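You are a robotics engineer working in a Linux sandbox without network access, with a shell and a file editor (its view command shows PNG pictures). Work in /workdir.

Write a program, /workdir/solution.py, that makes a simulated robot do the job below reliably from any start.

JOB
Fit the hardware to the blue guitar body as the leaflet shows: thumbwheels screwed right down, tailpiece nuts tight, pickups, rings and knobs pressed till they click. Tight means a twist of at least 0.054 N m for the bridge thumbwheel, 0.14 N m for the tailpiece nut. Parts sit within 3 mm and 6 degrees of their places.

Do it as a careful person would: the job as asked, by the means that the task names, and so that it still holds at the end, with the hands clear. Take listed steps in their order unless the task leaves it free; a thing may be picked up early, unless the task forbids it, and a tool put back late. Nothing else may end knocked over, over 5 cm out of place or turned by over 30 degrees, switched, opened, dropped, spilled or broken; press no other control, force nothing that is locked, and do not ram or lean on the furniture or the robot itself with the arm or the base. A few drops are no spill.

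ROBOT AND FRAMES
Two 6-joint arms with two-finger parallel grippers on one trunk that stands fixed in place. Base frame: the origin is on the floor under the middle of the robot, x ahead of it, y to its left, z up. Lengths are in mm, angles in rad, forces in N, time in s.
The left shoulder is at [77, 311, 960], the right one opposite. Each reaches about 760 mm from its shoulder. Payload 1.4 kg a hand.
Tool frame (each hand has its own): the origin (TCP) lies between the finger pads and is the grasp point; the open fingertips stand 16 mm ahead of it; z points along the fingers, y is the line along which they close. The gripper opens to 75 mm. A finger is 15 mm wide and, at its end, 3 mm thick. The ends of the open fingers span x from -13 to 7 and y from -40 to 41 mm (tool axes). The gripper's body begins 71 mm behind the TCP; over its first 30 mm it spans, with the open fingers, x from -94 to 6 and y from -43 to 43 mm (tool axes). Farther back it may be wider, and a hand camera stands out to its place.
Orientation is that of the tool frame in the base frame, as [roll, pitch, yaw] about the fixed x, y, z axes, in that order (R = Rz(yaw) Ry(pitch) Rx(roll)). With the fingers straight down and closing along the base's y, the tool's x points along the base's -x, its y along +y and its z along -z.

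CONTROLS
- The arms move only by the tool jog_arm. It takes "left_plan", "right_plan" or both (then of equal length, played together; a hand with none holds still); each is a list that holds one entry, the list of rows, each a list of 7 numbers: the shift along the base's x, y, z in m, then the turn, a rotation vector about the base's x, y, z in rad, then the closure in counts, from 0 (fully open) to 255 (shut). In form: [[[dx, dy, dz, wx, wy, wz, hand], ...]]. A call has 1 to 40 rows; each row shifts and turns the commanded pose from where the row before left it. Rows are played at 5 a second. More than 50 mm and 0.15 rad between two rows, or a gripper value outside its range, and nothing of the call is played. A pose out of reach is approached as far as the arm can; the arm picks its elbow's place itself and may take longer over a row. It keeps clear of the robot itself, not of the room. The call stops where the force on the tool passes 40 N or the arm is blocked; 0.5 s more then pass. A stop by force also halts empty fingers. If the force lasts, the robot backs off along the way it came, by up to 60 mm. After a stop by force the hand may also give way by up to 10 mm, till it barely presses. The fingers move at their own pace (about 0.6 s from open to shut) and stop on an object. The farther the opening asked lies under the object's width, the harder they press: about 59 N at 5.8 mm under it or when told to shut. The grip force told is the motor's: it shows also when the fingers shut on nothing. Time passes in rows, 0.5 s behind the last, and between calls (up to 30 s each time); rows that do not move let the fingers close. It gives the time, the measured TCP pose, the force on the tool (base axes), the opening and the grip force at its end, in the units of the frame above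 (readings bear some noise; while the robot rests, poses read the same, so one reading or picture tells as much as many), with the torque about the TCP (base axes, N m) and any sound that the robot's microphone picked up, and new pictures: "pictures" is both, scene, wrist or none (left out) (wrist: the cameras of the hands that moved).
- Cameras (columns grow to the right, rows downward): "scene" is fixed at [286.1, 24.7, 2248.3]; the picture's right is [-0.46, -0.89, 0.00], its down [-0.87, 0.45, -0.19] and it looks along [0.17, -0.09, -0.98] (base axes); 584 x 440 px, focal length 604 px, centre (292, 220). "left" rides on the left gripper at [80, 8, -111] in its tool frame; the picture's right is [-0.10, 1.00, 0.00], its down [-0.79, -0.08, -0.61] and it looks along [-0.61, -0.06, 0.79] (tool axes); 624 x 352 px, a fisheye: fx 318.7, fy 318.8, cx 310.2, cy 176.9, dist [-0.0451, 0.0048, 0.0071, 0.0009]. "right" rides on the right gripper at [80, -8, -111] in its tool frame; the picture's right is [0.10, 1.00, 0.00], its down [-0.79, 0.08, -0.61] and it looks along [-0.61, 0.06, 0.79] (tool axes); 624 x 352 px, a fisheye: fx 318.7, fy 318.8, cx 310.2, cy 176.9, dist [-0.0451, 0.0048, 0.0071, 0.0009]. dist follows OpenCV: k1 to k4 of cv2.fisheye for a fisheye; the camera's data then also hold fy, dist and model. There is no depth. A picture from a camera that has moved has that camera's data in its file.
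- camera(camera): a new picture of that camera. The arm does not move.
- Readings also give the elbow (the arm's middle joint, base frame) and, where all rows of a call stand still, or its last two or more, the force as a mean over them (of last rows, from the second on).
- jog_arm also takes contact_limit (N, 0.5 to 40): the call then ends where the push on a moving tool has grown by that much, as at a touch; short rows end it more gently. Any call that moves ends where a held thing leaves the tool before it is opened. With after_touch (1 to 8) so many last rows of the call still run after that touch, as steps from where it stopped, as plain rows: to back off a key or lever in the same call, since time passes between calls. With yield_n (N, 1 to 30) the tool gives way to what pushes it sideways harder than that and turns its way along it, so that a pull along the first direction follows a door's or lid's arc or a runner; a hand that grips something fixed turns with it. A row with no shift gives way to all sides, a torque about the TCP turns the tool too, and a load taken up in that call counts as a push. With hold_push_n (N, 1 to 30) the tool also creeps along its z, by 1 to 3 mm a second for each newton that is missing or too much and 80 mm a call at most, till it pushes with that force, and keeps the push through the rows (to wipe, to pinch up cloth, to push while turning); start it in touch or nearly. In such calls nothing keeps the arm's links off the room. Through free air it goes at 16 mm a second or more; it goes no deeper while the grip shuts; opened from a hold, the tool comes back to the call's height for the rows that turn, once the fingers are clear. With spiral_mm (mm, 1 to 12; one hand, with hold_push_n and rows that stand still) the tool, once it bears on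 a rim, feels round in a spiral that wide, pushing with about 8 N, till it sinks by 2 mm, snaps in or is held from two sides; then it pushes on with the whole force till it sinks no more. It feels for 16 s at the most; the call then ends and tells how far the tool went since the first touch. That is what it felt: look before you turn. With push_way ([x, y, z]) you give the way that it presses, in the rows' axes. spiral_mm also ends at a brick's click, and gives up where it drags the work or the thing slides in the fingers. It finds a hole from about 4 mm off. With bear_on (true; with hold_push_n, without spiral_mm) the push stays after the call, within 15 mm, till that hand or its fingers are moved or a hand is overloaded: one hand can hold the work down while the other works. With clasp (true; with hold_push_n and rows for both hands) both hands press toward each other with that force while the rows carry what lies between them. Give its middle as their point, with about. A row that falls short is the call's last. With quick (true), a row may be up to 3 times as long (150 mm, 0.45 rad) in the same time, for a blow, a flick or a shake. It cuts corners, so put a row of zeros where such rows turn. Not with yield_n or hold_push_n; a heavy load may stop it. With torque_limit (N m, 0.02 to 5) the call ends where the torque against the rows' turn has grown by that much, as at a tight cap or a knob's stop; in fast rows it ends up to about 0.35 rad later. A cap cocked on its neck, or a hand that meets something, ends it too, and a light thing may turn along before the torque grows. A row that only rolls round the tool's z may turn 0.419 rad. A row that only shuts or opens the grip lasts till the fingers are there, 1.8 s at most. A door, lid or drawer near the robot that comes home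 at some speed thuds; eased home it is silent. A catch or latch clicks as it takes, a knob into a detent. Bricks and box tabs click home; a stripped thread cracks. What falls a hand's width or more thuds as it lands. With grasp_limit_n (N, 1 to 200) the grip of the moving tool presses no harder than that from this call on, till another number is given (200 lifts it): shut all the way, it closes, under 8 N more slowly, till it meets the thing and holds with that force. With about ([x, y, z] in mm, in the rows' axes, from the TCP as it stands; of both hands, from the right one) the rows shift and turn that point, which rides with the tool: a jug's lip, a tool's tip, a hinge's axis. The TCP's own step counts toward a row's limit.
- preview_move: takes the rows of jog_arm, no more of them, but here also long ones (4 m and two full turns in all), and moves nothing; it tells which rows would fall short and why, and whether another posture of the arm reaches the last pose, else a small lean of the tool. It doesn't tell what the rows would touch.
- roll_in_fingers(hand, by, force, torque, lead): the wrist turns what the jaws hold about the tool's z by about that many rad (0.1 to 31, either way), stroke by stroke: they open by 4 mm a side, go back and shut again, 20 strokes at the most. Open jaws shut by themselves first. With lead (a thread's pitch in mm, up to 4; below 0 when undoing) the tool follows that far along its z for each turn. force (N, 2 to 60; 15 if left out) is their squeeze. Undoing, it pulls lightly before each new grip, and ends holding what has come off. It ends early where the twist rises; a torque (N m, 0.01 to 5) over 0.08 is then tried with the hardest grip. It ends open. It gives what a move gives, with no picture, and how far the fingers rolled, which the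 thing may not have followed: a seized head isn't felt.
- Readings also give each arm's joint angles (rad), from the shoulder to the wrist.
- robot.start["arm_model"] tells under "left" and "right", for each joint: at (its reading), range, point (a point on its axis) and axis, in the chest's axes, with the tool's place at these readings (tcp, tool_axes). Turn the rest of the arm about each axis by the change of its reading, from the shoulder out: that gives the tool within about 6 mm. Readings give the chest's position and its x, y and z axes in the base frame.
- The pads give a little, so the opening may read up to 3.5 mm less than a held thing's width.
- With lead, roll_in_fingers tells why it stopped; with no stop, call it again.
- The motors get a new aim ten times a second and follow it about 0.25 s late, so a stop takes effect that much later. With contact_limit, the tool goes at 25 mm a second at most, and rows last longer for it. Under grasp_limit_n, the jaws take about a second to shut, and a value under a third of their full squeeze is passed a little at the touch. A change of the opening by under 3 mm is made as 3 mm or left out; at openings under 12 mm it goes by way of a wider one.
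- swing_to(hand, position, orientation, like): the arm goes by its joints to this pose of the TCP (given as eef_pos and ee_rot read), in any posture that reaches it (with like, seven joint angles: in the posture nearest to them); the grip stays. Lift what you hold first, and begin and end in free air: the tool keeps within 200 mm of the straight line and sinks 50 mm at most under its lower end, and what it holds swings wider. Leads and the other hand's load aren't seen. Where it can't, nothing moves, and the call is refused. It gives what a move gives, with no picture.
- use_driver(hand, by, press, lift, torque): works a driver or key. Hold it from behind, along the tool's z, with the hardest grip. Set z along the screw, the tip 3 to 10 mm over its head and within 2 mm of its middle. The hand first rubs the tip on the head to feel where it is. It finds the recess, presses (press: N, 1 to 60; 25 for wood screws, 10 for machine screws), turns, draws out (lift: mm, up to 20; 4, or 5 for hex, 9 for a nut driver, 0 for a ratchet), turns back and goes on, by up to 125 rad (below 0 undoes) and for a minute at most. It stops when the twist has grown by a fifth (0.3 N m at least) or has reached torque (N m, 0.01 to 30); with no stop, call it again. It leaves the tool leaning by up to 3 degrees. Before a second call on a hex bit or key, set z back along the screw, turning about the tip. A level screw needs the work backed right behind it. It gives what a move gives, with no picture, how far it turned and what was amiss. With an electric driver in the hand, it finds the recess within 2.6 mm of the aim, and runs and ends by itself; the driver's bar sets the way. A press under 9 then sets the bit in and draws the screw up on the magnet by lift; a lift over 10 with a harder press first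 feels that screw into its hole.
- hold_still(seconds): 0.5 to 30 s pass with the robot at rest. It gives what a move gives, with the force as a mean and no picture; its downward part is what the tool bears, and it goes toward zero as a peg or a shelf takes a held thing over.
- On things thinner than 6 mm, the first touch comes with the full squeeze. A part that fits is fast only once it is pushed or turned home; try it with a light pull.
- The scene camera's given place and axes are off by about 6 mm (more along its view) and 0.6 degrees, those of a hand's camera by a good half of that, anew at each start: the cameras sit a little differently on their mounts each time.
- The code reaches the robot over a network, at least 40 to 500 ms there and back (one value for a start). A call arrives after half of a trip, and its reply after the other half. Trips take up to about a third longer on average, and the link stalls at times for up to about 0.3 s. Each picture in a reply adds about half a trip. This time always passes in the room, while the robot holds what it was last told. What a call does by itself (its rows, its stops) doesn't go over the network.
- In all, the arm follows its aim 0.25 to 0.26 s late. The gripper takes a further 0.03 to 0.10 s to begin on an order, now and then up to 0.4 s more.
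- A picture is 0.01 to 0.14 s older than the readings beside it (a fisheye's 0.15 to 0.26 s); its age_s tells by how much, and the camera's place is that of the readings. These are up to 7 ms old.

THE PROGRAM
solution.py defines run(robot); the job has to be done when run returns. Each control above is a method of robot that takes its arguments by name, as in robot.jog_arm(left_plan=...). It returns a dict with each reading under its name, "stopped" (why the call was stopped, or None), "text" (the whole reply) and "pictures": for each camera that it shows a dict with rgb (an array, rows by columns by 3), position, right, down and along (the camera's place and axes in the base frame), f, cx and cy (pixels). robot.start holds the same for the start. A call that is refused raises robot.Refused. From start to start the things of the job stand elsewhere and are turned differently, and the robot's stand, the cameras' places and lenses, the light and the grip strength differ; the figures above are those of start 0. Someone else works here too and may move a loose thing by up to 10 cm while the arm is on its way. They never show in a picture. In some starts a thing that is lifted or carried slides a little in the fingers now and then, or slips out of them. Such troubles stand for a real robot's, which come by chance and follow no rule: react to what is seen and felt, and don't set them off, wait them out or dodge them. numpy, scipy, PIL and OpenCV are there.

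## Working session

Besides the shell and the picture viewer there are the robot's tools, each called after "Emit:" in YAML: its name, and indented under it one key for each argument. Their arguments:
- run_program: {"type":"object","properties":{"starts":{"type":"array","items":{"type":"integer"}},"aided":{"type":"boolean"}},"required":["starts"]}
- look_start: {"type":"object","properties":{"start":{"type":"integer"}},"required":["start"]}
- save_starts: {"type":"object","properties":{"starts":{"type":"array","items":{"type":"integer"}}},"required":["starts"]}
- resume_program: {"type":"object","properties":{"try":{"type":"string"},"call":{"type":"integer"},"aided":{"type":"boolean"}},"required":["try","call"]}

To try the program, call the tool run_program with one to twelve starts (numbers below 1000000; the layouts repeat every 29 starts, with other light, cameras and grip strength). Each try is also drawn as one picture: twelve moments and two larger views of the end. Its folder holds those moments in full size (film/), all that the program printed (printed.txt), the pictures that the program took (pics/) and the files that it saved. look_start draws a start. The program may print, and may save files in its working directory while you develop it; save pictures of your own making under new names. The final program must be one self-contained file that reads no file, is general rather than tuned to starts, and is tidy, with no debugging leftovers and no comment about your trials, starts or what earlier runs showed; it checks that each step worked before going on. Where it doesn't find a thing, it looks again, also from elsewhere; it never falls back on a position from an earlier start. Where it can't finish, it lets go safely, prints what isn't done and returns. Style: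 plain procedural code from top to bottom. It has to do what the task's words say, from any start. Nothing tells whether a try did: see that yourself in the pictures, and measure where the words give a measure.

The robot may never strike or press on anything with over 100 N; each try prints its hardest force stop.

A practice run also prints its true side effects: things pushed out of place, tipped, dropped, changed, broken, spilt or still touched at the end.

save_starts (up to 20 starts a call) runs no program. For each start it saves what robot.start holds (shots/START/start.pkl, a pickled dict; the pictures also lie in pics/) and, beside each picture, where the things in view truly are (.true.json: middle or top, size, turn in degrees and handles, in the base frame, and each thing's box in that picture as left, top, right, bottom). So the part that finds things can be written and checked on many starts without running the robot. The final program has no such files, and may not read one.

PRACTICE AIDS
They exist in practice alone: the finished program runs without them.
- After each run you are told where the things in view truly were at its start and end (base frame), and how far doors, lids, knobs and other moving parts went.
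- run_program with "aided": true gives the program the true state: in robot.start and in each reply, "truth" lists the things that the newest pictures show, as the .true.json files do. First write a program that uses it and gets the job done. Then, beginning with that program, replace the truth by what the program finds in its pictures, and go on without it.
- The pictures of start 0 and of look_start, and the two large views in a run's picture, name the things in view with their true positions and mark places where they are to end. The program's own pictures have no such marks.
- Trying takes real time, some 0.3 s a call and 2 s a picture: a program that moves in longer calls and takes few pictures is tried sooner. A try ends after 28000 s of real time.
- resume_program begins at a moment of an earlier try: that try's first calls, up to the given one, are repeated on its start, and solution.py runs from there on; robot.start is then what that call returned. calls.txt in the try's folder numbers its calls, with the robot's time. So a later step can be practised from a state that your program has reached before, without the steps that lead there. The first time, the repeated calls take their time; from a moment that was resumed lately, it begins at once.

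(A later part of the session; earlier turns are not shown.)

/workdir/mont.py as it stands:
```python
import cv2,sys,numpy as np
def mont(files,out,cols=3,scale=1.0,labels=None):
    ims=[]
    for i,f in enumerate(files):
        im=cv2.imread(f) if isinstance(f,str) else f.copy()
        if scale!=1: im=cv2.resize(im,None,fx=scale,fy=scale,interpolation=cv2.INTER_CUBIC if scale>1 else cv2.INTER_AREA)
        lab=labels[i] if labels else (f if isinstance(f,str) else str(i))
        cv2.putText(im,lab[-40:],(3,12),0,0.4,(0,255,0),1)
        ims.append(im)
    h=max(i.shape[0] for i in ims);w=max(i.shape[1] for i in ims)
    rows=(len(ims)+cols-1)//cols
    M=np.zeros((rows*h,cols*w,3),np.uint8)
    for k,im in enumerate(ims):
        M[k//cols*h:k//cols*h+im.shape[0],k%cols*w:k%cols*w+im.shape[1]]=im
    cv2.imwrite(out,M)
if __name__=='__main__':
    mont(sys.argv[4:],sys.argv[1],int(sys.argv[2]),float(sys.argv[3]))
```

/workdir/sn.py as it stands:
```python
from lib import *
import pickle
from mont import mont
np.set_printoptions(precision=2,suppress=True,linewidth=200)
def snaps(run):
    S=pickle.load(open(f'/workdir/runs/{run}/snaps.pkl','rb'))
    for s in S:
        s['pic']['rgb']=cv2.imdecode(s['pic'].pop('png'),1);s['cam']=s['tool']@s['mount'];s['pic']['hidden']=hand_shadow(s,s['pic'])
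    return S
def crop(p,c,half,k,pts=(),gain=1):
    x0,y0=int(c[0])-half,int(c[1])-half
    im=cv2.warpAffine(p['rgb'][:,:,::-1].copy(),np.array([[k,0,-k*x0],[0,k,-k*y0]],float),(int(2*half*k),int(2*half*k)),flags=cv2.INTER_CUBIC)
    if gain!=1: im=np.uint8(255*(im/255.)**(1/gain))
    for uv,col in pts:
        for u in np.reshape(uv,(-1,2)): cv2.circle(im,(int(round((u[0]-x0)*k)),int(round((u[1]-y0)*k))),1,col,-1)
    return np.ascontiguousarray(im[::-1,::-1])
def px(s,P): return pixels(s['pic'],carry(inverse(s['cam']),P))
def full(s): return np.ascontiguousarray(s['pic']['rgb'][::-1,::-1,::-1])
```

```bash
cd /workdir; cat src/c_see.py src/d_body.py
```

```text
# ---------------------------------------------------------------- edge models
# An edge model is a function of the camera's place in a thing's frame. It gives rows of: point (3),
# direction along the edge (3), direction across it (3) and the colour channel that rises across it.

ANY, BINDING, CAVITY, METAL, BRIGHT = range(5)
CHANNELS = np.array([[0, 0, 0], [0.6, 0.3, -0.1], [0.6, -0.3, -0.7], [1, 0, -1], [1 / 3] * 3], np.float32)

# The body's frame lies in its top face; y runs from the neck to the tail.
OUTLINE = np.array([
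    OUTLINE_POINTS])
BRIDGE_CAVITY, NECK_CAVITY = np.array([0.0, 13.55, 0.0]), np.array([0.0, -81.75, 0.0])
STUDS = np.array([[41.4, 109.0, 0.0], [-41.0, 109.0, 0.0]])
POSTS = np.array([[37.35, 61.65, 0.0], [-37.0, 61.65, 0.0]])
POTS = np.array([[-78.05, 159.3, 0.0], [-127.5, 139.1, 0.0], [-83.2, 58.75, 0.0], [-133.55, 83.9, 0.0]])
STUD_TOP, POST_TOP, POT_TOP = 28.7, 21.7, 13.1
TABLE_Z, TRAY_Z, BODY_Z = 740.0, 746.0, 785.3

# A finger's outline as its camera sees it: x, distance from the pad's face and z, in the tool's frame.
FINGER = np.array([(8.14, 21.8, -52.32), (6.31, 7.18, -12.19), (6.09, 2.5, 14.96), (5.34, 0.17, 15.95),
                   (-5.42, 0.18, 15.96), (-18.87, 0.15, 0.7), (-42.91, 1.76, -26.55)])


def edge_rows(points, along, across, channel):
    return np.c_[points, np.broadcast_to(along, points.shape), np.broadcast_to(across, points.shape),
                 np.full(len(points), channel)]


def straight_edge(start, end, across, channel, count):
    start, end = np.array(start, float), np.array(end, float)
    share = (np.arange(count)[:, None] + 0.5) / count * 0.92 + 0.04
    return edge_rows(start + share * (end - start), unit(end - start), across, channel)


def rim_edge(middle, radius, angles, channel):
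    out = np.c_[np.cos(angles), np.sin(angles), 0 * angles]
    return edge_rows(middle + radius * out, np.cross(UP, out), -out, channel)


def flank_edges(foot, radius, low, high, eye, channel, count):
    """The two sides of an upright cylinder as seen from the eye."""
    away = foot[:2] - eye[:2]
    rows = []
    for side in (1, -1):
        angle = np.arctan2(away[1], away[0]) + side * (np.pi / 2 + np.arcsin(min(radius / np.hypot(*away), 1)))
        out = np.array([np.cos(angle), np.sin(angle), 0])
        rows.append(straight_edge(foot + radius * out + low * UP, foot + radius * out + high * UP, -out, channel, count))
    return np.vstack(rows)


def body_outline():
    length = np.r_[0, np.cumsum(np.linalg.norm(np.diff(OUTLINE, axis=0), axis=1))]
    curve, at = CubicSpline(length, np.c_[OUTLINE, 0 * length]), np.arange(2, length[-1], 4.0)
    along = unit(curve(at, 1))
    return edge_rows(curve(at), along, np.cross(along, UP), BINDING)


BODY_OUTLINE = body_outline()


def body_edges(body, eye):
    """The outline, and those cavities and pins that are still bare."""
    rows = [BODY_OUTLINE, straight_edge((-27.1, -120.2, 0), (26.8, -120.2, 0), (0, -1, 0), CAVITY, 14)]
    rows += [straight_edge((x, -120.2, 0), (x, -185, 0), (-np.sign(x), 0, 0), CAVITY, 14) for x in (-27.1, 26.8)]

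    def bare(place):
        return all(np.linalg.norm(place[:2] - covered[:2]) > 1 for covered in body['covered'])

    for middle in filter(bare, (BRIDGE_CAVITY, NECK_CAVITY)):
        for side in (1, -1):
            corner = side * np.array([35.66, 19.65, 0])
            rows.append(straight_edge(middle + corner, middle + corner * (-1, 1, 0), (0, -side, 0), CAVITY, 20))
            rows.append(straight_edge(middle + corner, middle + corner * (1, -1, 0), (-side, 0, 0), CAVITY, 12))
    for pins, radius, top in ((STUDS, 3.95, STUD_TOP), (POSTS, 2.1, POST_TOP), (POTS, 2.75, POT_TOP)):
        for foot in filter(bare, pins):
            away = np.arctan2(foot[1] - eye[1], foot[0] - eye[0])
            rows.append(flank_edges(foot, radius, 0.45 * top, top - 1, eye, METAL, 6))
            rows.append(rim_edge(foot + top * UP, radius - 0.6, away + np.array([-0.4, 0, 0.4]), METAL))
    return np.vstack(rows)


def finger_edges(width):
    rows = []
    for side in (1, -1):
        corners = (FINGER + (0, width / 2, 0)) * (1, side, 1)
        for k, count in enumerate((10, 8, 1, 2, 10, 4) if width > 20 else (10, 8, 1)):
            rows.append(straight_edge(corners[k], corners[k + 1], (0, side if k < 2 else -side, 2 * (1 < k < 4)), BRIGHT, count))
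    return np.vstack(rows)


# ---------------------------------------------------------------- fitting edge models to pictures

def find_edges(picture, camera, rows, reach):
    """Seeks each model edge within `reach` pixels. Gives the pixels, normals, weights and what is in view."""
    view = inverse(camera)
    points = carry(view, rows[:, :3])
    uv = pixels(picture, points)
    along = unit(pixels(picture, points + 0.1 * rows[:, 3:6] @ view[:3, :3].T) - uv)
    normal = along[:, ::-1] * (1, -1)
    normal *= np.sign(np.sum(normal * (pixels(picture, points + 0.1 * rows[:, 6:9] @ view[:3, :3].T) - uv), 1))[:, None]
    offsets = np.arange(-reach - 1, reach + 1.01, 0.5)
    image = picture.setdefault('float', picture['rgb'].astype(np.float32))
    profile = sum(sample(image, (uv + a * along)[:, None] + offsets[:, None] * normal[:, None]) for a in (-1, 0, 1)) / 3
    rise, offsets = profile[:, 4:] - profile[:, :-4], offsets[2:-2]
    channel = rows[:, 9].astype(int)
    rise = np.where((channel == ANY)[:, None], np.linalg.norm(rise, axis=2), np.sum(rise * CHANNELS[channel][:, None], 2))
    best = np.argmax(np.minimum(rise, 40 + 0.2 * rise) * (1 - 0.3 * (offsets / reach) ** 2), 1)
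    inner = best.clip(1, len(offsets) - 2)
    before, peak, after = (rise[np.arange(len(rows)), inner + k] for k in (-1, 0, 1))
    offset = offsets[inner] + 0.5 * np.clip(0.5 * (before - after) / np.minimum(before - 2 * peak + after, -1e-3), -1, 1)
    visible = in_view(picture, uv) & (points[:, 2] > 20)
    weight = visible * (best == inner) * (peak > 12) * np.minimum(peak / 40, 1)
    return uv + offset[:, None] * normal, normal, weight, visible


def edge_misses(picture, camera, rows, found, normal):
    """Each edge's miss in pixels, and its change with a shift and turn of the camera in the model's frame."""
    view = inverse(camera)
    points = carry(view, rows[:, :3])
    uv = pixels(picture, points)
    slope = np.stack([np.sum((pixels(picture, points + 0.05 * axis) - uv) * normal, 1) / 0.05 for axis in view[:3, :3].T], 1)
    return np.sum((found - uv) * normal, 1), -np.c_[slope, np.cross(rows[:, :3], slope)]


def fit_edges(picture, model, camera, spread, start, reaches):
    """Fits the camera's pose in a model's frame, given a guess and the spread about it.

    Gives the change, what the edges tell about it, and the numbers of edges matched and in view.
    """
    prior, d = np.linalg.inv(spread), start.copy()
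    for reach in reaches:
        rows = model((twist(d) @ camera)[:3, 3])
        found, normal, weight, visible = find_edges(picture, twist(d) @ camera, rows, reach)
        for k in range(3):
            miss, J = edge_misses(picture, twist(d) @ camera, rows, found, normal)
            trust = 2 * weight / (1 + (miss / max(0.7, reach / (2 + k))) ** 2) ** 2
            told = (J.T * trust) @ J
            d = untwist(twist(np.linalg.solve(told + prior, J.T @ (trust * miss) - prior @ d)) @ twist(d))
    return d, told, np.sum((weight > 0) * np.exp(-(miss / 1.2) ** 2)), visible.sum()


def calibrate_mount(arm, views):
    """Corrects the camera's place on the hand from pictures of the fingers at several openings."""
    prior = np.diag([3.0 ** -2] * 3 + [0.005 ** -2] * 3)
    stated = mount = arm['mount']
    for reach in (18, 14, 10, 8, 6, 4, 3, 3, 3):
        lever = np.eye(6)
        lever[:3, 3:] = np.cross(np.eye(3), mount[:3, 3]).T
        told, pull = prior.copy(), prior @ step_between(mount, stated)
        for picture, width in views:
            rows = finger_edges(width)
            found, normal, weight, _ = find_edges(picture, mount, rows, reach)
            miss, J = edge_misses(picture, mount, rows, found, normal)
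            J, trust = J @ np.linalg.inv(lever), 8 * weight / (1 + (3 * miss / reach) ** 2) ** 2
            told, pull = told + (J.T * trust) @ J, pull + J.T @ (trust * miss)
        mount = stepped(mount, np.linalg.solve(told, pull))
    arm['mount'] = mount


def hand_shadow(arm, picture):
    """The pixels that the fingers and their carriage hide."""
    shapes = [[(x, y, z) for x, z in ((6, -60), (20, -100)) for y in np.linspace(-65, 65, 9)]]
    for side in (1, -1):
        corners = np.r_[FINGER, [(-60, 1, -55), (8, 0, -60), (8, 30, -62)]]
        shapes.append((corners + (0, arm['width'] / 2, 0)) * (1, side, 1))
    hidden = np.zeros(picture['rgb'].shape[:2], np.uint8)
    for shape in shapes:
        cv2.fillConvexPoly(hidden, cv2.convexHull(np.int32(np.round(pixels(picture, carry(inverse(arm['mount']), shape))))), 1)
    return cv2.dilate(hidden, cv2.getStructuringElement(cv2.MORPH_ELLIPSE, (9, 9)))


def picture_of(arm):
    """The hand camera's picture of this moment."""
    if arm['picture'] is None:
        arm['picture'] = arm['world']['robot'].camera(camera=arm['hand'])['pictures'][arm['hand']]
    if 'hidden' not in arm['picture']:
        arm['picture']['hidden'] = hand_shadow(arm, arm['picture'])
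    return arm['picture']


# ---------------------------------------------------------------- the filter

def adjoint(T):
    """Carries a small shift and turn from T's frame into the frame that T is given in."""
    out = np.kron(np.eye(2), T[:3, :3])
    out[:3, 3:] = np.cross(T[:3, 3], T[:3, :3].T).T
    return out


def tool_change(arm):
    """How the tool's pose, in its own frame, changes with the filter state."""
    T, J = jacobian(arm, true_joints(arm))
    H = np.zeros((6, STATES))
    H[:, arm['slot']] = np.kron(np.eye(2), T[:3, :3].T) @ J @ error_terms(arm, arm['q'])
    H[:, arm['slot']][:, :6] = adjoint(inverse(T) @ WORK_MIDDLE)
    return H


def reset_spread(world, thing, spread):
    slot = thing['slot']
    world['spread'][slot] = world['spread'][:, slot] = 0
    world['spread'][slot, slot] = np.diag(np.square(spread))


def widen_spread(world, thing, spread):
    world['spread'][thing['slot'], thing['slot']] += np.diag(np.square(spread))


def track(arm, thing, tries=1, enough=0.5, again=2):
    """Finds a thing near its expected place in the hand's picture, and corrects what is known.

    Gives the share of its edges that matched, or 0 if it is not there.
    """
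    world, picture = arm['world'], picture_of(arm)
    held = arm['held'] is thing
    hand = inverse(thing['pose']) if held else inverse(thing['pose']) @ tool(arm)
    camera = hand @ arm['mount']
    H = np.zeros((6, STATES)) if held else adjoint(hand) @ tool_change(arm)
    H[:, thing['slot']] = -np.eye(6)
    noise = adjoint(camera) @ np.diag([0.08 ** 2] * 3 + [0.0004 ** 2] * 3) @ adjoint(camera).T
    spread = H @ world['spread'] @ H.T + noise + np.diag([0.08 ** 2] * 3 + [0.0003 ** 2] * 3)

    def model(eye):
        return thing['edges'](thing, eye)

    rows = model(camera[:3, 3])
    found, normal, _, visible = find_edges(picture, camera, rows, 1)
    if visible.sum() < thing['fewest']:
        return 0
    J = edge_misses(picture, camera, rows, found, normal)[1][visible]
    doubt = np.sqrt(np.percentile(np.sum(J @ spread * J, 1), 80))
    reaches = [r for r in (20, 14, 9, 6, 4) if r < min(2.5 * doubt + 4, thing['farthest'] if again == 2 else 7)] + [3, 2.5, 2.5]
    draws = np.random.default_rng(0).multivariate_normal(np.zeros(6), spread, tries, method='eigh')
    draws[0], best = 0, None
    for start in draws:
        d, told, matched, seen = fit_edges(picture, model, camera, spread, start, reaches)
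        score = matched - 0.5 * d @ np.linalg.solve(spread, d)
        if best is None or score > best[0]:
            best = score, d, told, matched / max(seen, thing['fewest'])
        if best[3] > 0.8:
            break
    _, d, told, share = best
    if share < enough:
        return 0
    prior = np.linalg.inv(spread)
    gain = world['spread'] @ H.T @ prior
    world['state'] += gain @ d
    for other in filter(None, (world['body'], world['part'])):
        other['pose'] = other['pose'] @ twist(world['state'][other['slot']])
    world['state'][BODY_SLOT:] = 0
    if again and (np.linalg.norm(d[:3]) > 4 or np.linalg.norm(d[3:]) > 0.02):
        return track(arm, thing, 1, enough, again - 1)
    world['spread'] -= gain @ (spread - np.linalg.inv(prior + told)) @ gain.T
    world['spread'] = (world['spread'] + world['spread'].T) / 2
    return share


def new_world(robot):
    spread = np.diag(np.r_[ARM_SPREAD, ARM_SPREAD, np.zeros(12)] ** 2)
    body = dict(edges=body_edges, slot=slice(BODY_SLOT, BODY_SLOT + 6), covered=[], fewest=80, farthest=21, pose=None)
    world = dict(robot=robot, state=np.zeros(STATES), spread=spread, body=body, part=None)
    for hand in ARM_SLOT:
        world[hand] = new_arm(world, hand)
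    return world


# ---------------------------------------------------------------- finding the body

SIDE = {'left': 1, 'right': -1}


def azimuth(arm, place):
    away = np.asarray(place)[:2] - arm['points'][0, :2]
    return np.arctan2(away[1], away[0])


def least_lean(arm, places, yaw):
    """The smallest lean with which the hand reaches all these places, or None."""
    for lean in np.arange(0, 48, 2) * DEG:
        if all(within_reach(arm, hand_pose(place, yaw, lean)) for place in places):
            return lean
    return None


def plan_view(picture, camera, corner, shape, height, scale):
    """The picture drawn on a level plane, rows along x and columns along y, and what is in view of it."""
    x, y = np.indices(shape) * scale
    points = carry(inverse(camera), np.stack([corner[0] + x, corner[1] + y, height + 0 * x], -1))
    uv = pixels(picture, points)
    return sample(picture['rgb'].astype(np.float32), uv), in_view(picture, uv) & (points[..., 2] > 20)


def guess_body(picture, camera):
    """The body's pose by the blue patch that it makes in a picture."""
    corner, scale, half = np.array([100.0, -600.0]), 4.0, 64
    image, seen = plan_view(picture, camera, corner, (250, 300), BODY_Z, scale)
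    blue = np.float32(seen * ((image[..., 2] > image[..., 0] + 6) - 0.35))
    guesses = []
    for yaw in np.arange(-180, 180, 6) * DEG:
        shape = np.zeros((2 * half + 1,) * 2, np.float32)
        cv2.fillPoly(shape, [np.int32(carry(pose(turn=yaw * UP), BODY_OUTLINE[:, :3])[:, 1::-1] / scale + half + 0.5)], 1)
        _, score, _, (column, row) = cv2.minMaxLoc(cv2.matchTemplate(blue, shape, cv2.TM_CCORR))
        guesses.append((score, yaw, *(corner + scale * (np.array([row, column]) + half))))
    _, yaw, x, y = max(guesses)
    return pose((x, y, BODY_Z), yaw * UP)


def viewpoint(arm, place, target, lean=0.2):
    """A hand pose at this place whose camera faces the target."""
    away = np.asarray(target)[:2] - np.asarray(place)[:2]
    return hand_pose(place, np.arctan2(away[1], away[0]), lean)


def park(arm):
    side = SIDE[arm['hand']]
    move(arm, shifted(tool(arm), max(0, 880 - tool(arm)[2, 3]) * UP), hand_pose((330, side * 390, 950), 0, 0.1))
    swing(arm, arm['command'])


def calibrate_camera(arm):
    move(arm, hand_pose((400, SIDE[arm['hand']] * 130, 900), -SIDE[arm['hand']] * 0.45, 0))
    views = []
    for opening in (50, 25, 0, 75):
        set_jaws(arm, opening)
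        set_jaws(arm, opening, picture=True)
        views.append((arm['picture'], arm['width']))
    calibrate_mount(arm, views)


def find_body(arm):
    """Finds the body with the scene camera's help, or else with the hand's camera alone."""
    world, body, side = arm['world'], arm['world']['body'], SIDE[arm['hand']]
    for place in ((400, 120, 940), (380, 20, 960), (420, 220, 920), (340, 100, 1000)):
        scene = world['robot'].camera(camera='scene')['pictures']['scene']
        guess = guess_body(scene, stated_camera(scene))
        move(arm, viewpoint(arm, np.multiply(place, (1, side, 1)), guess[:3, 3], 0.1), picture=True)
        for body['pose'] in (guess, guess_body(picture_of(arm), tool(arm) @ arm['mount'])):
            reset_spread(world, body, (15, 15, 0.5, 0.001, 0.001, 0.05))
            if track(arm, body, tries=25, enough=0.65):
                return True
    return False


def learn_arm(arm):
    """Looks at the body from several poses, which tells the arm's errors."""
    body, side, seen = arm['world']['body'], SIDE[arm['hand']], 0
    for place, turn, lean in (((400, 100, 930), 0, 0.1), ((470, 180, 880), 0.35, 0.4), ((440, 0, 870), -0.3, 0.35),
                              ((370, 40, 860), 0.4, 0.05)):
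        place = np.multiply(place, (1, side, 1)) + (0, 0.5 * body['pose'][1, 3], 0)
        view = viewpoint(arm, place, body['pose'][:3, 3], lean)
        view = hand_pose(place, heading(view) + np.pi + side * turn, lean)
        if within_reach(arm, view):
            move(arm, view, picture=True)
            seen += track(arm, body, tries=25, enough=0.65) > 0
    return seen >= 2
```

```bash
cd /workdir; cat src/e_parts.py src/f_work.py
```

```text
# ---------------------------------------------------------------- the parts
# A part's frame lies in the middle of its foot, with x along its length. Shapes: a drum is (radius, low, high),
# a disc (x, y, height, radius), a plate (half length, half width, height), a box also has its low height.

POLES = [(x, y) for x in (-25.5, -15.3, -5.1, 5.1, 15.3, 25.5) for y in (-9, 9)]
KINDS = {
    'thumbwheel': dict(hand='left', size=(20.5, 20.5, 6), tip=-2.5, drums=[(10.25, 0.5, 6)],
                       discs=[(0, 0, 6, 10.25), (0, 0, 6, 3.3)]),
    'nut': dict(hand='left', size=(18.6, 18.6, 15), tip=3, drums=[(9.3, 0, 13)], discs=[(0, 0, 15, 7.9), (0, 0, 14.2, 9.3)]),
    'black knob': dict(hand='left', size=(25, 25, 16), tip=3, drums=[(12.2, 0, 13)], discs=[(0, 0, 15.3, 12.15)]),
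    'gold knob': dict(hand='left', size=(25, 25, 16), tip=3, drums=[(12.4, 0, 13)],
                      discs=[(0, 0, 14.8, 12.3), (0, 0, 16, 8.95)]),
    'tailpiece': dict(hand='right', size=(104, 19, 14), tip=2.5, boxes=[(52.3, 9.6, 11.4, 0)],
                      discs=[(x, 0, 11.4, 4.7) for x in (-41.2, 41.2)]),
    'bridge': dict(hand='right', size=(88, 14, 14), tip=2.5, boxes=[(44.2, 6.8, 9.4, 0)],
                   discs=[(x, 0, 9.4, 3.1) for x in (-37.1, 37.1)]),
    'ring': dict(hand='right', size=(90, 46, 8), tip=1.5, boxes=[(45, 23, 6.9, 0)], plates=[(35.5, 19.4, 6.9)]),
    'black pickup': dict(hand='right', size=(70, 38, 28), tip=19, boxes=[(33, 18.8, 26.9, 0.4)],
                         discs=[(x, y, 27.5, 2.3) for x, y in POLES]),
    'silver pickup': dict(hand='right', size=(70, 38, 28), tip=19, boxes=[(33.9, 18.7, 26.5, 1.6)],
                          discs=[(x, y, 27.5, 2.3) for x, y in POLES])}


def plate_edges(half_x, half_y, height, facing=None):
    """The sides of a level rectangle; with `facing`, only those turned toward that point."""
    rows = [np.zeros((0, 10))]
    corners = np.array([(1, 1), (-1, 1), (-1, -1), (1, -1), (1, 1)]) * (half_x, half_y)
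    for start, end in zip(corners, corners[1:]):
        out = np.cross(unit(np.r_[end - start, 0]), UP)
        if facing is None or (facing[:2] - start) @ out[:2] > 20:
            count = max(6, int(np.linalg.norm(end - start) / 4))
            rows.append(straight_edge(np.r_[start, height], np.r_[end, height], -out, ANY, count))
    return np.vstack(rows)


def part_edges(part, eye):
    kind, rows = KINDS[part['kind']], []
    for x, y, height, radius in kind.get('discs', []):
        count = 24 if radius > 6 else 16 if radius > 3 else 8
        rows.append(rim_edge((x, y, height), radius, np.arange(count) * 2 * np.pi / count, ANY))
    for radius, low, high in kind.get('drums', []):
        rows.append(flank_edges(np.zeros(3), radius, low, high, eye, ANY, 5))
        rows.append(rim_edge(low * UP, radius, np.arctan2(eye[1], eye[0]) + np.linspace(-1.3, 1.3, 10), ANY))
    for half_x, half_y, height, low in kind.get('boxes', []):
        rows += [plate_edges(half_x, half_y, height), plate_edges(half_x, half_y, low, eye)]
    rows += [plate_edges(*plate) for plate in kind.get('plates', [])]
    return np.vstack(rows)


def new_part(world, kind, T):
    world['part'] = dict(kind=kind, edges=part_edges, slot=slice(PART_SLOT, STATES), fewest=16, farthest=15, pose=T)
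    return world['part']


# ---------------------------------------------------------------- guided moves

def seek(arm, thing, spreads, enough):
    """Tracks a thing, allowing in turn for ever larger moves of it. Gives the share of matched edges."""
    world = arm['world']
    for spread, tries in spreads:
        known = world['spread'].copy()
        widen_spread(world, thing, spread)
        share = track(arm, thing, tries, enough)
        if share:
            return share
        world['spread'] = known
    return 0


def look(arm, doubt=0.1):
    """Corrects what is known of the arm and the body by the hand's picture."""
    spreads = [(np.array([1, 1, 0, 0, 0, 0.006]) * mm, tries) for mm, tries in ((doubt, 4), (doubt + 3, 10), (doubt + 10, 25))]
    return seek(arm, arm['world']['body'], spreads, 0.62)


def lead_of(arm):
    return joints_for(arm, arm['command'], arm['q'])[0] - arm['q']


def glide(arm, goal, stride=12.0, picture=False, trim=0):
    """Goes to a true pose, with each joint's command led ahead by what its friction holds back."""
    q = readings_for(arm, goal)[0]
    commands = line(arm['command'], chain(arm, q + trim + FRICTION * np.tanh((q - arm['q']) / (0.4 * DEG)))[0], stride)
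    play(arm, commands + commands[-1:] * picture, picture)
    return q - arm['q']


def settle(arm, goal, tolerance=(1.0, 1.0, 1.5), tries=8):
    """Glides to a true pose till the miss forward, sideways and upward is within the tolerance."""
    trim = np.zeros(6)
    for attempt in range(tries):
        trim += 0.5 * (attempt > 0) * glide(arm, goal, trim=trim)
        miss = step_between(tool(arm), goal)[:3] @ pose(turn=heading(goal) * UP)[:3, :3]
        print('      settle', miss)
        if (np.abs(miss) < tolerance).all():
            return True
    return False


def pinch_pose(place, tip, yaw, lean):
    """The hand's pose with its pads on the upright through `place` and its lowest point `tip` above it."""
    return hand_pose(place + (tip + 5.9 * np.cos(lean) + 5.7 * np.sin(lean)) * UP, yaw, lean) @ pose((0, 0, -10))


def pull_body(arm, shift):
    """Slides the body over the table by its near stud, which also turns it."""
    body = arm['world']['body']
    stud = carry(body['pose'], STUDS[1] + 24 * UP)
    yaw = azimuth(arm, stud)
    lean = max(least_lean(arm, [stud, stud + 40 * UP], yaw), 25 * DEG)
    move(arm, hand_pose(stud + 30 * UP, yaw, lean), picture=True)
    look(arm)
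    set_jaws(arm, 30)
    stud, middle = carry(body['pose'], STUDS[1] + 24 * UP), body['pose'][:3, 3]
    settle(arm, hand_pose(stud, yaw, lean), (2.5, 2.5, 2))
    set_jaws(arm, 0)
    body['pose'] = pose(middle + shift, np.cross(stud - middle, shift)[2] / 205 ** 2 * UP) @ pose(-middle) @ body['pose']
    way = carry(body['pose'], STUDS[1] + 24 * UP) - stud
    play(arm, [command_for(arm, hand_pose(stud + share * way, yaw + 0.2 * share, lean), unit(shift) * min(10, 30 * share))
               for share in np.arange(1, 13) / 12])
    move(arm, tool(arm))
    set_jaws(arm, 30)
    move(arm, shifted(tool(arm), 35 * UP), picture=True)
    return look(arm, 8)


def see(arm, slip=0.2):
    """Tracks the body and the part in work. Gives the part's share of matched edges."""
    look(arm)
    part = arm['world']['part']
    free = np.array([1, 0.05, 1, 0.002, 0.04, 0.002]) if arm['held'] else np.array([1, 1, 0, 0, 0, 0.01])
    return seek(arm, part, [(free * slip, 4), (free * (slip + 3), 16)], 0.42)


def part_pose(arm):
    return tool(arm) @ arm['held']['pose']


def take(arm, part, yaw, lean):
    world, kind = arm['world'], KINDS[part['kind']]
    width = kind['size'][1]

    def grasp(height):
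        turn = yaw if kind['size'][0] == width else yaw + wrapped(heading(part['pose']) - yaw, np.pi)
        return pinch_pose(part['pose'][:3, 3], kind['tip'] + height, turn, lean)

    arm['grip'] = round(255 * (1 - (width + 16) / 75))
    for height in (55, kind['size'][2] - kind['tip'] + 10):
        move(arm, grasp(height), picture=True)
        print('take see', see(arm), u6(untwist(part['pose'])))
        snap(arm, 'approach')
    settle(arm, grasp(0), (1.5, 1.2, 1.2))
    print('take see', see(arm), u6(untwist(part['pose'])))
    snap(arm, 'at')
    set_jaws(arm, 0, picture=True, grasp_limit_n=30)
    T = inverse(tool(arm)) @ part['pose']
    print('grip', arm['width'], u6(untwist(T)))
    up = unit(T[:3, 2] * (1, 0, 1))
    T[:3, :3], T[1, 3] = np.c_[np.cross((0, 1, 0), up), (0, 1, 0), up], 0
    part['pose'], arm['held'] = T, part
    reset_spread(world, part, (0.8, 0.2, 0.5, 0.004, 0.01, 0.004))
    print('in hand', see(arm), u6(untwist(part['pose'])))
    snap(arm, 'grip')
    move(arm, shifted(tool(arm), 25 * UP), stride=8)
    move(arm, shifted(tool(arm), (870 - tool(arm)[2, 3]) * UP), picture=True)
    print('lifted', see(arm, 0.6), u6(untwist(part['pose'])))
    snap(arm, 'lifted')


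def aim(arm, seat, offset):
    """The tool's pose that holds the part at this offset from a pose on the body."""
    return arm['world']['body']['pose'] @ seat @ pose(offset) @ inverse(arm['held']['pose'])


def off_seat(arm, seat):
    return untwist(inverse(arm['world']['body']['pose'] @ seat) @ part_pose(arm))


def report(arm, seat, tag, slip=0.2):
    share = see(arm, slip)
    off = off_seat(arm, seat)
    print(tag, round(share, 2), u6(off), u6(untwist(arm['held']['pose'])))
    snap(arm, tag)
    return off


def thread_on(arm, seat, top):
    """Sets the held part over the pins or into the hole whose rim is `top` over its seat."""
    move(arm, aim(arm, seat, (0, 0, top + 22)), picture=True)
    report(arm, seat, 'over', 1)
    glide(arm, aim(arm, seat, (0, 0, top + 7)), picture=True)
    report(arm, seat, 'near')
    for x, y in ((0, 0), (-1, 0), (1, 0), (-2, 0), (0, 0.7), (0, -0.7), (2, 0), (-3, 0), (-1.5, 0.7), (-1.5, -0.7), (-4, 0), (3, 0)):
        settle(arm, aim(arm, seat, (x - 0.5, y, top + 5)), (1.0, 0.6, 2.0))
        print('before', u6(off_seat(arm, seat)))
        commands = line(arm['command'], shifted(arm['command'], -16 * UP), 3)
        play(arm, commands + commands[-1:], True)
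        if report(arm, seat, 'peck')[2] < top - 2.2:
            return True
        glide(arm, aim(arm, seat, (x, y, top + 9)))
    return False
```

```bash
cd /workdir; cat dev.py build.py; cat ex9.py; cat vw.py
```

```text
import pickle as _pk, base64 as _b64, zlib as _zl, traceback as _tb
np.set_printoptions(precision=2,suppress=True,linewidth=200)
SNAPS=[];TRUTH={};NCALL=[0];SAVED=None
_take=take_reply
_LOG=open('log.txt','w');_print=print
def print(*a): _print(*a,file=_LOG,flush=True)
def take_reply(arm,reply):
    NCALL[0]+=1
    for t in reply.get('truth',[]):
        old=TRUTH.setdefault(t['name'],[]);old[:]=[o for o in old if np.linalg.norm(np.subtract(o['centre'],t['centre']))>15]+[t]
    ex=[l for l in reply['text'].split('\n') if not l.startswith(('left_','right_','time','chest','left joints','right joints'))]
    if ex or reply['stopped']: print('   >>',reply['time'],reply['stopped'],ex)
    _take(arm,reply);h=arm['hand']
    print('   .',NCALL[0],reply['time'],h[0],tool(arm)[:3,3],'lead',(joints_for(arm,arm['command'],arm['q'])[0]-arm['q'])/DEG,'F',reply.get(h+'_mean force',reply[h+'_contact_force']),reply[h+'_moment'],'w',reply[h+'_width'],reply[h+'_grip_force'])
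    return reply
def snap(arm,tag,**k):
    p=picture_of(arm);w=arm['world']
    q={a:b for a,b in p.items() if a not in('rgb','float','hidden')};q['png']=cv2.imencode('.png',p['rgb'])[1]
    SNAPS.append(dict(tag=tag,hand=arm['hand'],pic=q,tool=tool(arm),mount=arm['mount'],width=arm['width'],body=w['body']['pose'],time=arm['reply']['time'],
       part=None if w['part'] is None else dict(w['part'],edges=None),held=arm['held'] is not None,truth=arm['reply'].get('truth'),**k))
def checkpoint(world,name):
    w=dict(world,robot=None)
    def strip(t): return None if t is None else {k:(v.__name__ if callable(v) else v) for k,v in t.items()}
    for h in SIDE: w[h]=dict(world[h],world=None,picture=None,held=world[h]['held'] is not None,reply={k:v for k,v in world[h]['reply'].items() if k!='pictures'})
    w['body']=strip(w['body']);w['part']=strip(w['part'])
    _pk.dump((w,TRUTH),open(f'cp_{name}.pkl','wb'));print('CHECKPOINT',name,max(world[h]['reply']['time'] for h in SIDE))
def restore(robot):
    w,t=_pk.loads(_zl.decompress(_b64.b64decode(SAVED)));TRUTH.update(t);w['robot']=robot
    for k in('body','part'):
        if w[k]: w[k]['edges']=globals()[w[k]['edges']]
    for h in SIDE: w[h]['world']=w;w[h]['held']=w['part'] if w[h]['held'] else None
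    return w
def finish():
    _pk.dump(SNAPS,open('snaps.pkl','wb'))
def u6(d): return np.array(d)*[1,1,1,57.3,57.3,57.3]
def startup(robot):
    for t in robot.start.get('truth',[]): TRUTH.setdefault(t['name'],[]).append(t)
    world=new_world(robot);park(world['right']);park(world['left'])
    for hand in('left','right'):
        arm=world[hand];calibrate_camera(arm)
        if hand=='left': print('found',find_body(arm),u6(untwist(world['body']['pose'])))
        print('learn',learn_arm(arm),u6(untwist(world['body']['pose'])));park(arm)
    return world
def from_truth(world,p):
    b=TRUTH['blue guitar body'][-1];T=pose((b['centre'][0]+.1,b['centre'][1]+1.4,BODY_Z),(b['yaw']+90)*DEG*UP)
    return carry(world['body']['pose']@inverse(T),p)
import sys,pickle,numpy as np,textwrap,base64,zlib,os
def core(parts=None):
    parts=parts or sorted(f for f in os.listdir('/workdir/src') if f.endswith('.py'))
    s=''.join(open('/workdir/src/'+f).read() for f in parts)
    if 'OUTLINE_POINTS' in s:
        M=pickle.load(open('/workdir/ba3.pkl','rb'))[0]
        t=textwrap.fill(' '.join('(%.1f,~%.1f),'%tuple(p) for p in M['out']*0.997)[:-1],112,subsequent_indent='    ').replace('~',' ')
        s=s.replace('OUTLINE_POINTS',t)
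    return s
if __name__=='__main__':
    s=core();open('/workdir/lib.py','w').write(s)
    if len(sys.argv)>1:
        if sys.argv[1]!='final':
            s+='\n'+open('/workdir/dev.py').read()
            if len(sys.argv)>2: s+='\nSAVED=%r\n'%base64.b64encode(zlib.compress(open(sys.argv[2],'rb').read()))
            s+='\n'+open(sys.argv[1]).read()
        open('/workdir/solution.py','w').write(s)
TN={'thumbwheel':'bridge thumbwheel','nut':'tailpiece nut','gold knob':'gold volume knob','black knob':'black tone knob','tailpiece':'stop tailpiece','bridge':'saddle bridge','ring':'pickup ring','black pickup':'black bridge pickup','silver pickup':'silver neck pickup'}
def true_part(world,kind,k=0):
    L=[t for t in TRUTH[TN[kind]] if t['foot_top_z'][0]<770];t=L[min(k,len(L)-1)]
    p=carry(world['gauge'],t['centre']);p[2]=t['foot_top_z'][0]
    part=new_part(world,kind,pose(p,(t['yaw']+90)*DEG*UP));reset_spread(world,part,(4,4,0.3,0.002,0.002,0.03 if KINDS[kind]['hand']=='right' else 1e-4));return part
def fetch(world,kind,place,k=0):
    arm=world[KINDS[kind]['hand']];part=true_part(world,kind,k);p=part['pose'][:3,3];B=world['body']['pose'];q=carry(B,place)
    rnd=arm['hand']=='left'
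    yaw=azimuth(arm,p) if rnd else wrapped(heading(part['pose']),np.pi);yaw2=azimuth(arm,q) if rnd else heading(B)
    lean=max(least_lean(arm,[p+5*UP,p+70*UP,p+120*UP],yaw),least_lean(arm,[q+10*UP,q+70*UP],yaw2));print('FETCH',kind,p,'lean',lean/DEG,'yaw',yaw/DEG,yaw2/DEG)
    take(arm,part,yaw,lean)
    return arm,pose(place,(yaw2-heading(B))*UP)
def lower(arm,seat,h):
    for k in range(2):
        c=command_for(arm,aim(arm,seat,(0,0,h-4*k)));play(arm,line(arm['command'],c,4)+[c],True);report(arm,seat,'down')
def let_go(arm):
    w=arm['width'];set_jaws(arm,w+10);arm['held']=None;arm['world']['part']=None
    move(arm,shifted(tool(arm),45*UP),picture=True);look(arm);snap(arm,'left')
    print('TRUE',[(t['name'],t['centre'],t['foot_top_z'],t['tilt']) for t in arm['reply'].get('truth',[]) if t.get('foot_top_z',[0])[0]>762])
def begin(robot):
    world=startup(robot);b=TRUTH['blue guitar body'][-1]
    world['gauge']=world['body']['pose']@inverse(pose((b['centre'][0]+.1,b['centre'][1]+1.4,BODY_Z),(b['yaw']+90)*DEG*UP))
    arm=world['left'];body=world['body'];goal=body['pose'][:3,3]+(-185,-3,0)
    for k in(3,2,1): print('pull',pull_body(arm,(goal-body['pose'][:3,3])*(1,1,0)/k),u6(untwist(body['pose'])))
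    park(arm);checkpoint(world,'near');return world
def on_pin(arm,kind,place,h):
    world=arm['world'];part=new_part(world,kind,world['body']['pose']@pose(place+h*UP));reset_spread(world,part,(0.3,0.3,1.5,0.01,0.01,1e-4))
    look(arm);sh=track(arm,part,6,0.3);print('on pin',round(sh,2),u6(untwist(inverse(world['body']['pose']@pose(place))@part['pose'])));snap(arm,'pin');h=(inverse(world['body']['pose'])@part['pose'])[2,3];world['part']=None
    t=[(t['centre'],t['yaw'],t['foot_top_z']) for t in arm['reply'].get('truth',[]) if t['name']==TN[kind] and t['centre'][2]>780];print('   true',t)
    return h
def run(robot):
    try:
        world=begin(robot)
        arm,seat=fetch(world,'tailpiece',STUDS.mean(0))
        if thread_on(arm,seat,STUD_TOP): lower(arm,seat,2);let_go(arm);world['body']['covered']+=[]
        park(arm);arm['held']=None
        for k in(1,0):
            arm,seat=fetch(world,'thumbwheel',POSTS[k],k)
            if not thread_on(arm,seat,POST_TOP): return
            lower(arm,seat,5);let_go(arm);checkpoint(world,'wheel%d'%k)
            p=carry(world['body']['pose'],POSTS[k]);az=azimuth(arm,p)
            lean=max(least_lean(arm,[p+15*UP],az+s) for s in(-0.9,0.9));print('screw lean',lean/DEG)
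            move(arm,pinch_pose(p,30,az,lean),picture=True);h=on_pin(arm,'thumbwheel',POSTS[k],6)
            p=carry(world['body']['pose'],POSTS[k])
            if k==1 and lean==0:
                settle(arm,pinch_pose(p,h+0.5,az,0));on_pin(arm,'thumbwheel',POSTS[k],h)
                for n in range(6):
                    r=take_reply(arm,robot.roll_in_fingers(hand='left',by=6.28,force=10,lead=0.8));play(arm,[arm['command']],True,[round(255*(1-32/75))]);h=on_pin(arm,'thumbwheel',POSTS[k],h)
                    if r['stopped']: break
                swing(arm,read_pose(arm['reply'],'left'))
            else:
                arm['grip']=round(255*(1-32/75));move(arm,pinch_pose(p,30,az+0.9,lean))
                for n in range(16):
                    p=carry(world['body']['pose'],POSTS[k]);tip=max(h+0.5,2.5)
                    settle(arm,pinch_pose(p,tip,az+0.9,lean),(1.5,1.5,1.2));set_jaws(arm,0,grasp_limit_n=10)
                    play(arm,[command_for(arm,pinch_pose(p,tip-0.3*u,az+0.9-1.8*u,lean)) for u in np.arange(1,16)/15])
                    print('STROKE',n,u6(step_between(tool(arm),pinch_pose(p,tip-0.3,az-0.9,lean))),arm['reply']['left_moment'])
                    set_jaws(arm,32);play(arm,[command_for(arm,pinch_pose(p,tip,az-0.9+1.8*u,lean)) for u in np.r_[1:16,15]/15],True);h=on_pin(arm,'thumbwheel',POSTS[k],h)
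            move(arm,shifted(tool(arm),60*UP));checkpoint(world,'screwed%d'%k)
        park(arm)
    except Exception: _tb.print_exc();print(_tb.format_exc())
    finally: finish()
from sn import *
import sys
def overlay(s,half=60,k=3,at=None):
    pts=[];p=s['part'];B=s['body']
    body=dict(covered=[]);rows=body_edges(body,(inverse(B)@s['cam'])[:3,3]);pts.append((px(s,carry(B,rows[:,:3])),(0,255,255)))
    c=px(s,carry(s['tool'],(0,0,12)))
    if p is not None:
        T=s['tool']@p['pose'] if s['held'] else p['pose']
        pts.append((px(s,carry(T,part_edges(p,(inverse(T)@s['cam'])[:3,3])[:,:3])),(0,0,255)));c=px(s,T[:3,3])
    return crop(s['pic'],c,half,k,pts,1.2)
if __name__=='__main__':
    S=snaps(sys.argv[1]);half=int(sys.argv[2]);idx=eval('np.r_['+sys.argv[3]+']') if len(sys.argv)>3 else range(len(S))
    cols=int(sys.argv[4]) if len(sys.argv)>4 else 4
    mont([overlay(S[i],half,800/cols/half) for i in idx],'v/a.png',cols,1,['%d %s %.0f'%(i,S[i]['tag'],S[i]['time']) for i in idx]);print(len(S),[(i,s['tag']) for i,s in enumerate(S)])
```

```bash
cd /workdir; cat ex10.py; ls runs runs/019_start24 start0 start0/pics; cat sn.py; cat shots/0/pics/000_scene.true.json | head -c 5000
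```

```text
def run(robot):
    world=new_world(robot);rng=np.random.default_rng(0);D=[]
    try:
        for hand,p,lean in(('left',(430,0,880),0.3),('left',(600,320,860),0.52),('right',(430,100,880),0.5),('left',(380,200,880),0.0)):
            arm=world[hand];T=hand_pose(p,azimuth(arm,p),lean);move(arm,T);swing(arm,T);q0=joints_for(arm,T,arm['q'])[0]
            for k in range(45):
                q=arm['q'].copy();c0=joints_for(arm,arm['command'],q)[0]
                d=rng.uniform(-1.3,1.3,6)*DEG*np.array([.5,1,1,1,1,1])
                d=np.where(np.abs(q+d-q0)>2*DEG,-d,d)
                n=1 if k%2 else 3
                play(arm,[chain(arm,c0+(q+d-c0)*(j+1)/n)[0] for j in range(n)]);D.append((len(D)//45,n,c0-q,d,arm['q']-q))
            park(arm)
    except Exception: _tb.print_exc();print(_tb.format_exc())
    _pk.dump(D,open('fr.pkl','wb'))
runs:
002_start1
004_start0
005_start1
006_start1
007_start1
008_start15
008_start2
008_start7
008_start8
009_start0
009_start12
009_start20
009_start24
009_start3
009_start9
010_start9
011_start9
012_start9
013_start0
013_start24
014_start0
014_start24
015_start0
015_start9
016_start0
016_start9
017_start0
018_start3
018_start9
019_start24
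019_start9

runs/019_start24:
calls.txt
cp_near.pkl
cp_screwed0.pkl
cp_screwed1.pkl
cp_wheel0.pkl
cp_wheel1.pkl
film
film.png
log.txt
pics
printed.txt
snaps.pkl
solution.py

start0:
pics

start0/pics:
000_left.json
000_left.png
000_right.json
000_right.png
000_scene.json
000_scene.png
from lib import *
import pickle
from mont import mont
np.set_printoptions(precision=2,suppress=True,linewidth=200)
def snaps(run):
    S=pickle.load(open(f'/workdir/runs/{run}/snaps.pkl','rb'))
    for s in S:
        s['pic']['rgb']=cv2.imdecode(s['pic'].pop('png'),1);s['cam']=s['tool']@s['mount'];s['pic']['hidden']=hand_shadow(s,s['pic'])
    return S
def crop(p,c,half,k,pts=(),gain=1):
    x0,y0=int(c[0])-half,int(c[1])-half
    im=cv2.warpAffine(p['rgb'][:,:,::-1].copy(),np.array([[k,0,-k*x0],[0,k,-k*y0]],float),(int(2*half*k),int(2*half*k)),flags=cv2.INTER_CUBIC)
    if gain!=1: im=np.uint8(255*(im/255.)**(1/gain))
    for uv,col in pts:
        for u in np.reshape(uv,(-1,2)): cv2.circle(im,(int(round((u[0]-x0)*k)),int(round((u[1]-y0)*k))),1,col,-1)
    return np.ascontiguousarray(im[::-1,::-1])
def px(s,P): return pixels(s['pic'],carry(inverse(s['cam']),P))
def full(s): return np.ascontiguousarray(s['pic']['rgb'][::-1,::-1,::-1])
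{"time_s": 0.0, "things": [{"name": "saddle bridge", "centre": [436.0, -425.0, 753.0], "size": [14.0, 88.0, 14.0], "yaw": -91.0, "tilt": 0, "foot_top_z": [746.0, 760.0], "box": [411, 184, 433, 218]}, {"name": "stop tailpiece", "centre": [437.0, -345.0, 753.0], "size": [19.0, 104.0, 14.0], "yaw": -91.0, "tilt": 0, "foot_top_z": [746.0, 760.0], "box": [381, 195, 408, 235]}, {"name": "silver neck pickup", "centre": [652.0, -429.0, 760.0], "size": [38.0, 70.0, 28.0], "yaw": -91.0, "tilt": 0, "foot_top_z": [746.0, 774.0], "box": [370, 112, 396, 143]}, {"name": "pickup ring", "centre": [547.0, -427.0, 750.0], "size": [46.0, 90.0, 8.0], "yaw": -91.0, "tilt": 0, "foot_top_z": [746.0, 754.0], "box": [385, 145, 417, 183]}, {"name": "black bridge pickup", "centre": [653.0, -349.0, 760.0], "size": [38.0, 70.0, 28.0], "yaw": -91.0, "tilt": 0, "foot_top_z": [746.0, 774.0], "box": [343, 125, 367, 156]}, {"name": "pickup ring", "centre": [548.0, -347.0, 750.0], "size": [46.0, 90.0, 8.0], "yaw": -91.0, "tilt": 0, "foot_top_z": [746.0, 754.0], "box": [358, 158, 390, 196]}, {"name": "bridge thumbwheel", "centre": [633.0, 326.0, 756.0], "size": [21.0, 20.0, 6.0], "yaw": -90.0, "tilt": 0, "foot_top_z": [753.0, 759.0], "box": [115, 264, 124, 272]}, {"name": "tailpiece nut", "centre": [586.0, 344.0, 753.0], "size": [19.0, 19.0, 15.0], "yaw": 125.0, "tilt": 0, "foot_top_z": [746.0, 761.0], "box": [116, 285, 125, 293]}, {"name": "gold volume knob", "centre": [434.0, 404.0, 748.0], "size": [25.0, 25.0, 16.0], "yaw": 175.0, "tilt": 0, "foot_top_z": [740.0, 756.0], "box": [119, 351, 131, 362]}, {"name": "black tone knob", "centre": [383.0, 349.0, 754.0], "size": [25.0, 25.0, 16.0], "yaw": 126.0, "tilt": 0, "foot_top_z": [746.0, 762.0], "box": [148, 359, 159, 370]}, {"name": "bridge thumbwheel", "centre":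 [633.0, 250.0, 756.0], "size": [21.0, 20.0, 6.0], "yaw": -90.0, "tilt": 0, "foot_top_z": [753.0, 759.0], "box": [143, 250, 151, 258]}, {"name": "tailpiece nut", "centre": [589.0, 249.0, 753.0], "size": [19.0, 19.0, 15.0], "yaw": -126.0, "tilt": 0, "foot_top_z": [746.0, 761.0], "box": [151, 266, 160, 274]}, {"name": "gold volume knob", "centre": [465.0, 242.0, 754.0], "size": [25.0, 25.0, 16.0], "yaw": 107.0, "tilt": 0, "foot_top_z": [746.0, 762.0], "box": [173, 308, 185, 319]}, {"name": "black tone knob", "centre": [425.0, 229.0, 754.0], "size": [25.0, 25.0, 16.0], "yaw": -90.0, "tilt": 0, "foot_top_z": [746.0, 762.0], "box": [185, 320, 197, 331]}, {"name": "hand microphone", "centre": [234.0, 419.0, 774.0], "size": [50.0, 50.0, 162.0], "yaw": 94.0, "tilt": 84, "foot_top_z": [737.0, 812.0], "box": [117, 417, 170, 440]}, {"name": "cassette winder crank", "centre": [240.0, 634.0, 792.0], "handles": [[240.0, 617.0, 810.0]], "moves": "turns", "axis": [0.0, 0.0, -1.0], "pivot": [240.0, 638.0, 785.0], "now": -0.0, "shut_open": [0.0, 360.0]}]}
```

View /workdir/start0/pics/000_scene.png

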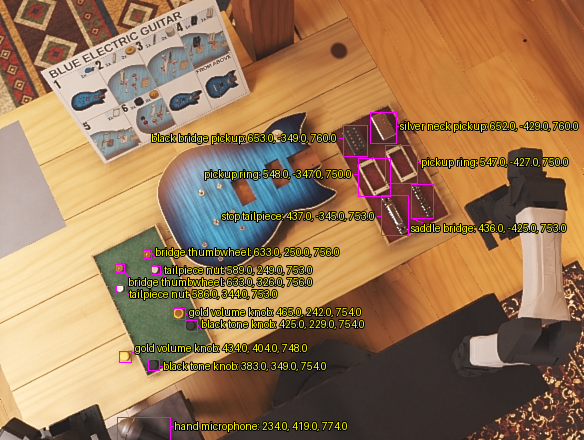

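```bash
cd /workdir; cat runs/019_start24/printed.txt | head -50; grep -n -E "CHECKPOINT|on pin|true|>>|screw lean" runs/019_start24/log.txt | cut -c1-420 | head -60; tail -3 runs/019_start24/calls.txt | cut -c1-300
```

```text
71:CHECKPOINT near 95.2
170:CHECKPOINT wheel1 165.6
171:screw lean 0.0
173:on pin 0.72 [ 0.28 -0.15  4.27  0.03  0.13  0.04]
174:   true [([432.0, 88.0, 793.0], -135.0, [790.0, 796.0])]
189:on pin 0.57 [ 0.25 -0.22  4.7   0.03  0.06  0.01]
190:   true [([432.0, 88.0, 793.0], -135.0, [790.0, 796.0])]
191:   >> 237.2 the grip shut on nothing ['fingers rolled: 1.763', 'strokes: 3', 'stopped: the grip shut on nothing']
194:on pin 0.8 [-0.29  0.62  4.88 -0.2  -0.28  0.12]
195:   true [([432.0, 88.0, 793.0], 125.0, [790.0, 796.0])]
198:CHECKPOINT screwed1 240.5
247:CHECKPOINT wheel0 276.6
248:screw lean 0.0
250:on pin 0 [ 0.1  -0.16  6.   -0.    0.   -0.04]
251:   true [([432.0, 88.0, 793.0], 125.0, [790.0, 796.0])]
264:on pin 0 [-0.11  0.02  5.98 -0.    0.    0.01]
265:   true [([432.0, 88.0, 793.0], 125.0, [790.0, 796.0])]
287:on pin 0.32 [ 0.37 -0.33  8.84  0.05  0.08 -0.11]
288:   true [([432.0, 88.0, 793.0], 125.0, [790.0, 796.0])]
300:on pin 0.38 [ 0.08 -0.49  9.39  0.08  0.09 -0.09]
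301:   true [([432.0, 88.0, 793.0], 125.0, [790.0, 796.0])]
313:on pin 0.32 [0.05 0.03 9.59 0.   0.03 0.01]
314:   true [([432.0, 88.0, 793.0], 125.0, [790.0, 796.0])]
332:on pin 0.3 [ 0.02 -0.09  9.54  0.08  0.04 -0.13]
333:   true [([432.0, 88.0, 793.0], 125.0, [790.0, 796.0])]
347:on pin 0.39 [-0.06  0.1   9.65 -0.06 -0.    0.04]
348:   true [([432.0, 88.0, 793.0], 125.0, [790.0, 796.0])]
364:on pin 0.31 [ 0.17 -0.01  8.63 -0.05 -0.01 -0.  ]
365:   true [([432.0, 88.0, 793.0], 125.0, [790.0, 796.0])]
381:on pin 0 [-0.09  0.03  8.64 -0.   -0.    0.01]
382:   true [([432.0, 88.0, 793.0], 125.0, [790.0, 796.0])]
402:on pin 0.34 [ 0.12 -0.22  9.15  0.04  0.04 -0.02]
403:   true [([432.0, 88.0, 793.0], 125.0, [790.0, 796.0])]
419:on pin 0.3 [ 0.02  0.1   9.7  -0.02  0.02  0.02]
420:   true [([432.0, 88.0, 793.0], 125.0, [790.0, 796.0])]
434:on pin 0 [-0.03 -0.02  9.7   0.   -0.    0.01]
435:   true [([432.0, 88.0, 793.0], 125.0, [790.0, 796.0])]
449:on pin 0.32 [ 0.02  0.16  9.44 -0.05 -0.02 -0.01]
450:   true [([432.0, 88.0, 793.0], 125.0, [790.0, 796.0])]
470:on pin 0.31 [ 0.05  0.46  9.48 -0.1   0.01  0.05]
471:   true [([432.0, 88.0, 793.0], 125.0, [790.0, 796.0])]
487:on pin 0.32 [0.01 0.08 9.77 0.03 0.05 0.02]
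488:   true [([432.0, 88.0, 793.0], 125.0, [790.0, 796.0])]
502:on pin 0.36 [ 0.35  0.12 11.18 -0.02 -0.01 -0.08]
503:   true [([432.0, 88.0, 793.0], 125.0, [790.0, 796.0])]
525:on pin 0.32 [-0.03  0.11  9.72 -0.   -0.   -0.07]
526:   true [([432.0, 88.0, 793.0], 125.0, [790.0, 796.0])]
528:CHECKPOINT screwed0 547.3
297 547.3 s jog_arm
298 550.1 s jog_arm
299 551.0 s swing_to
```

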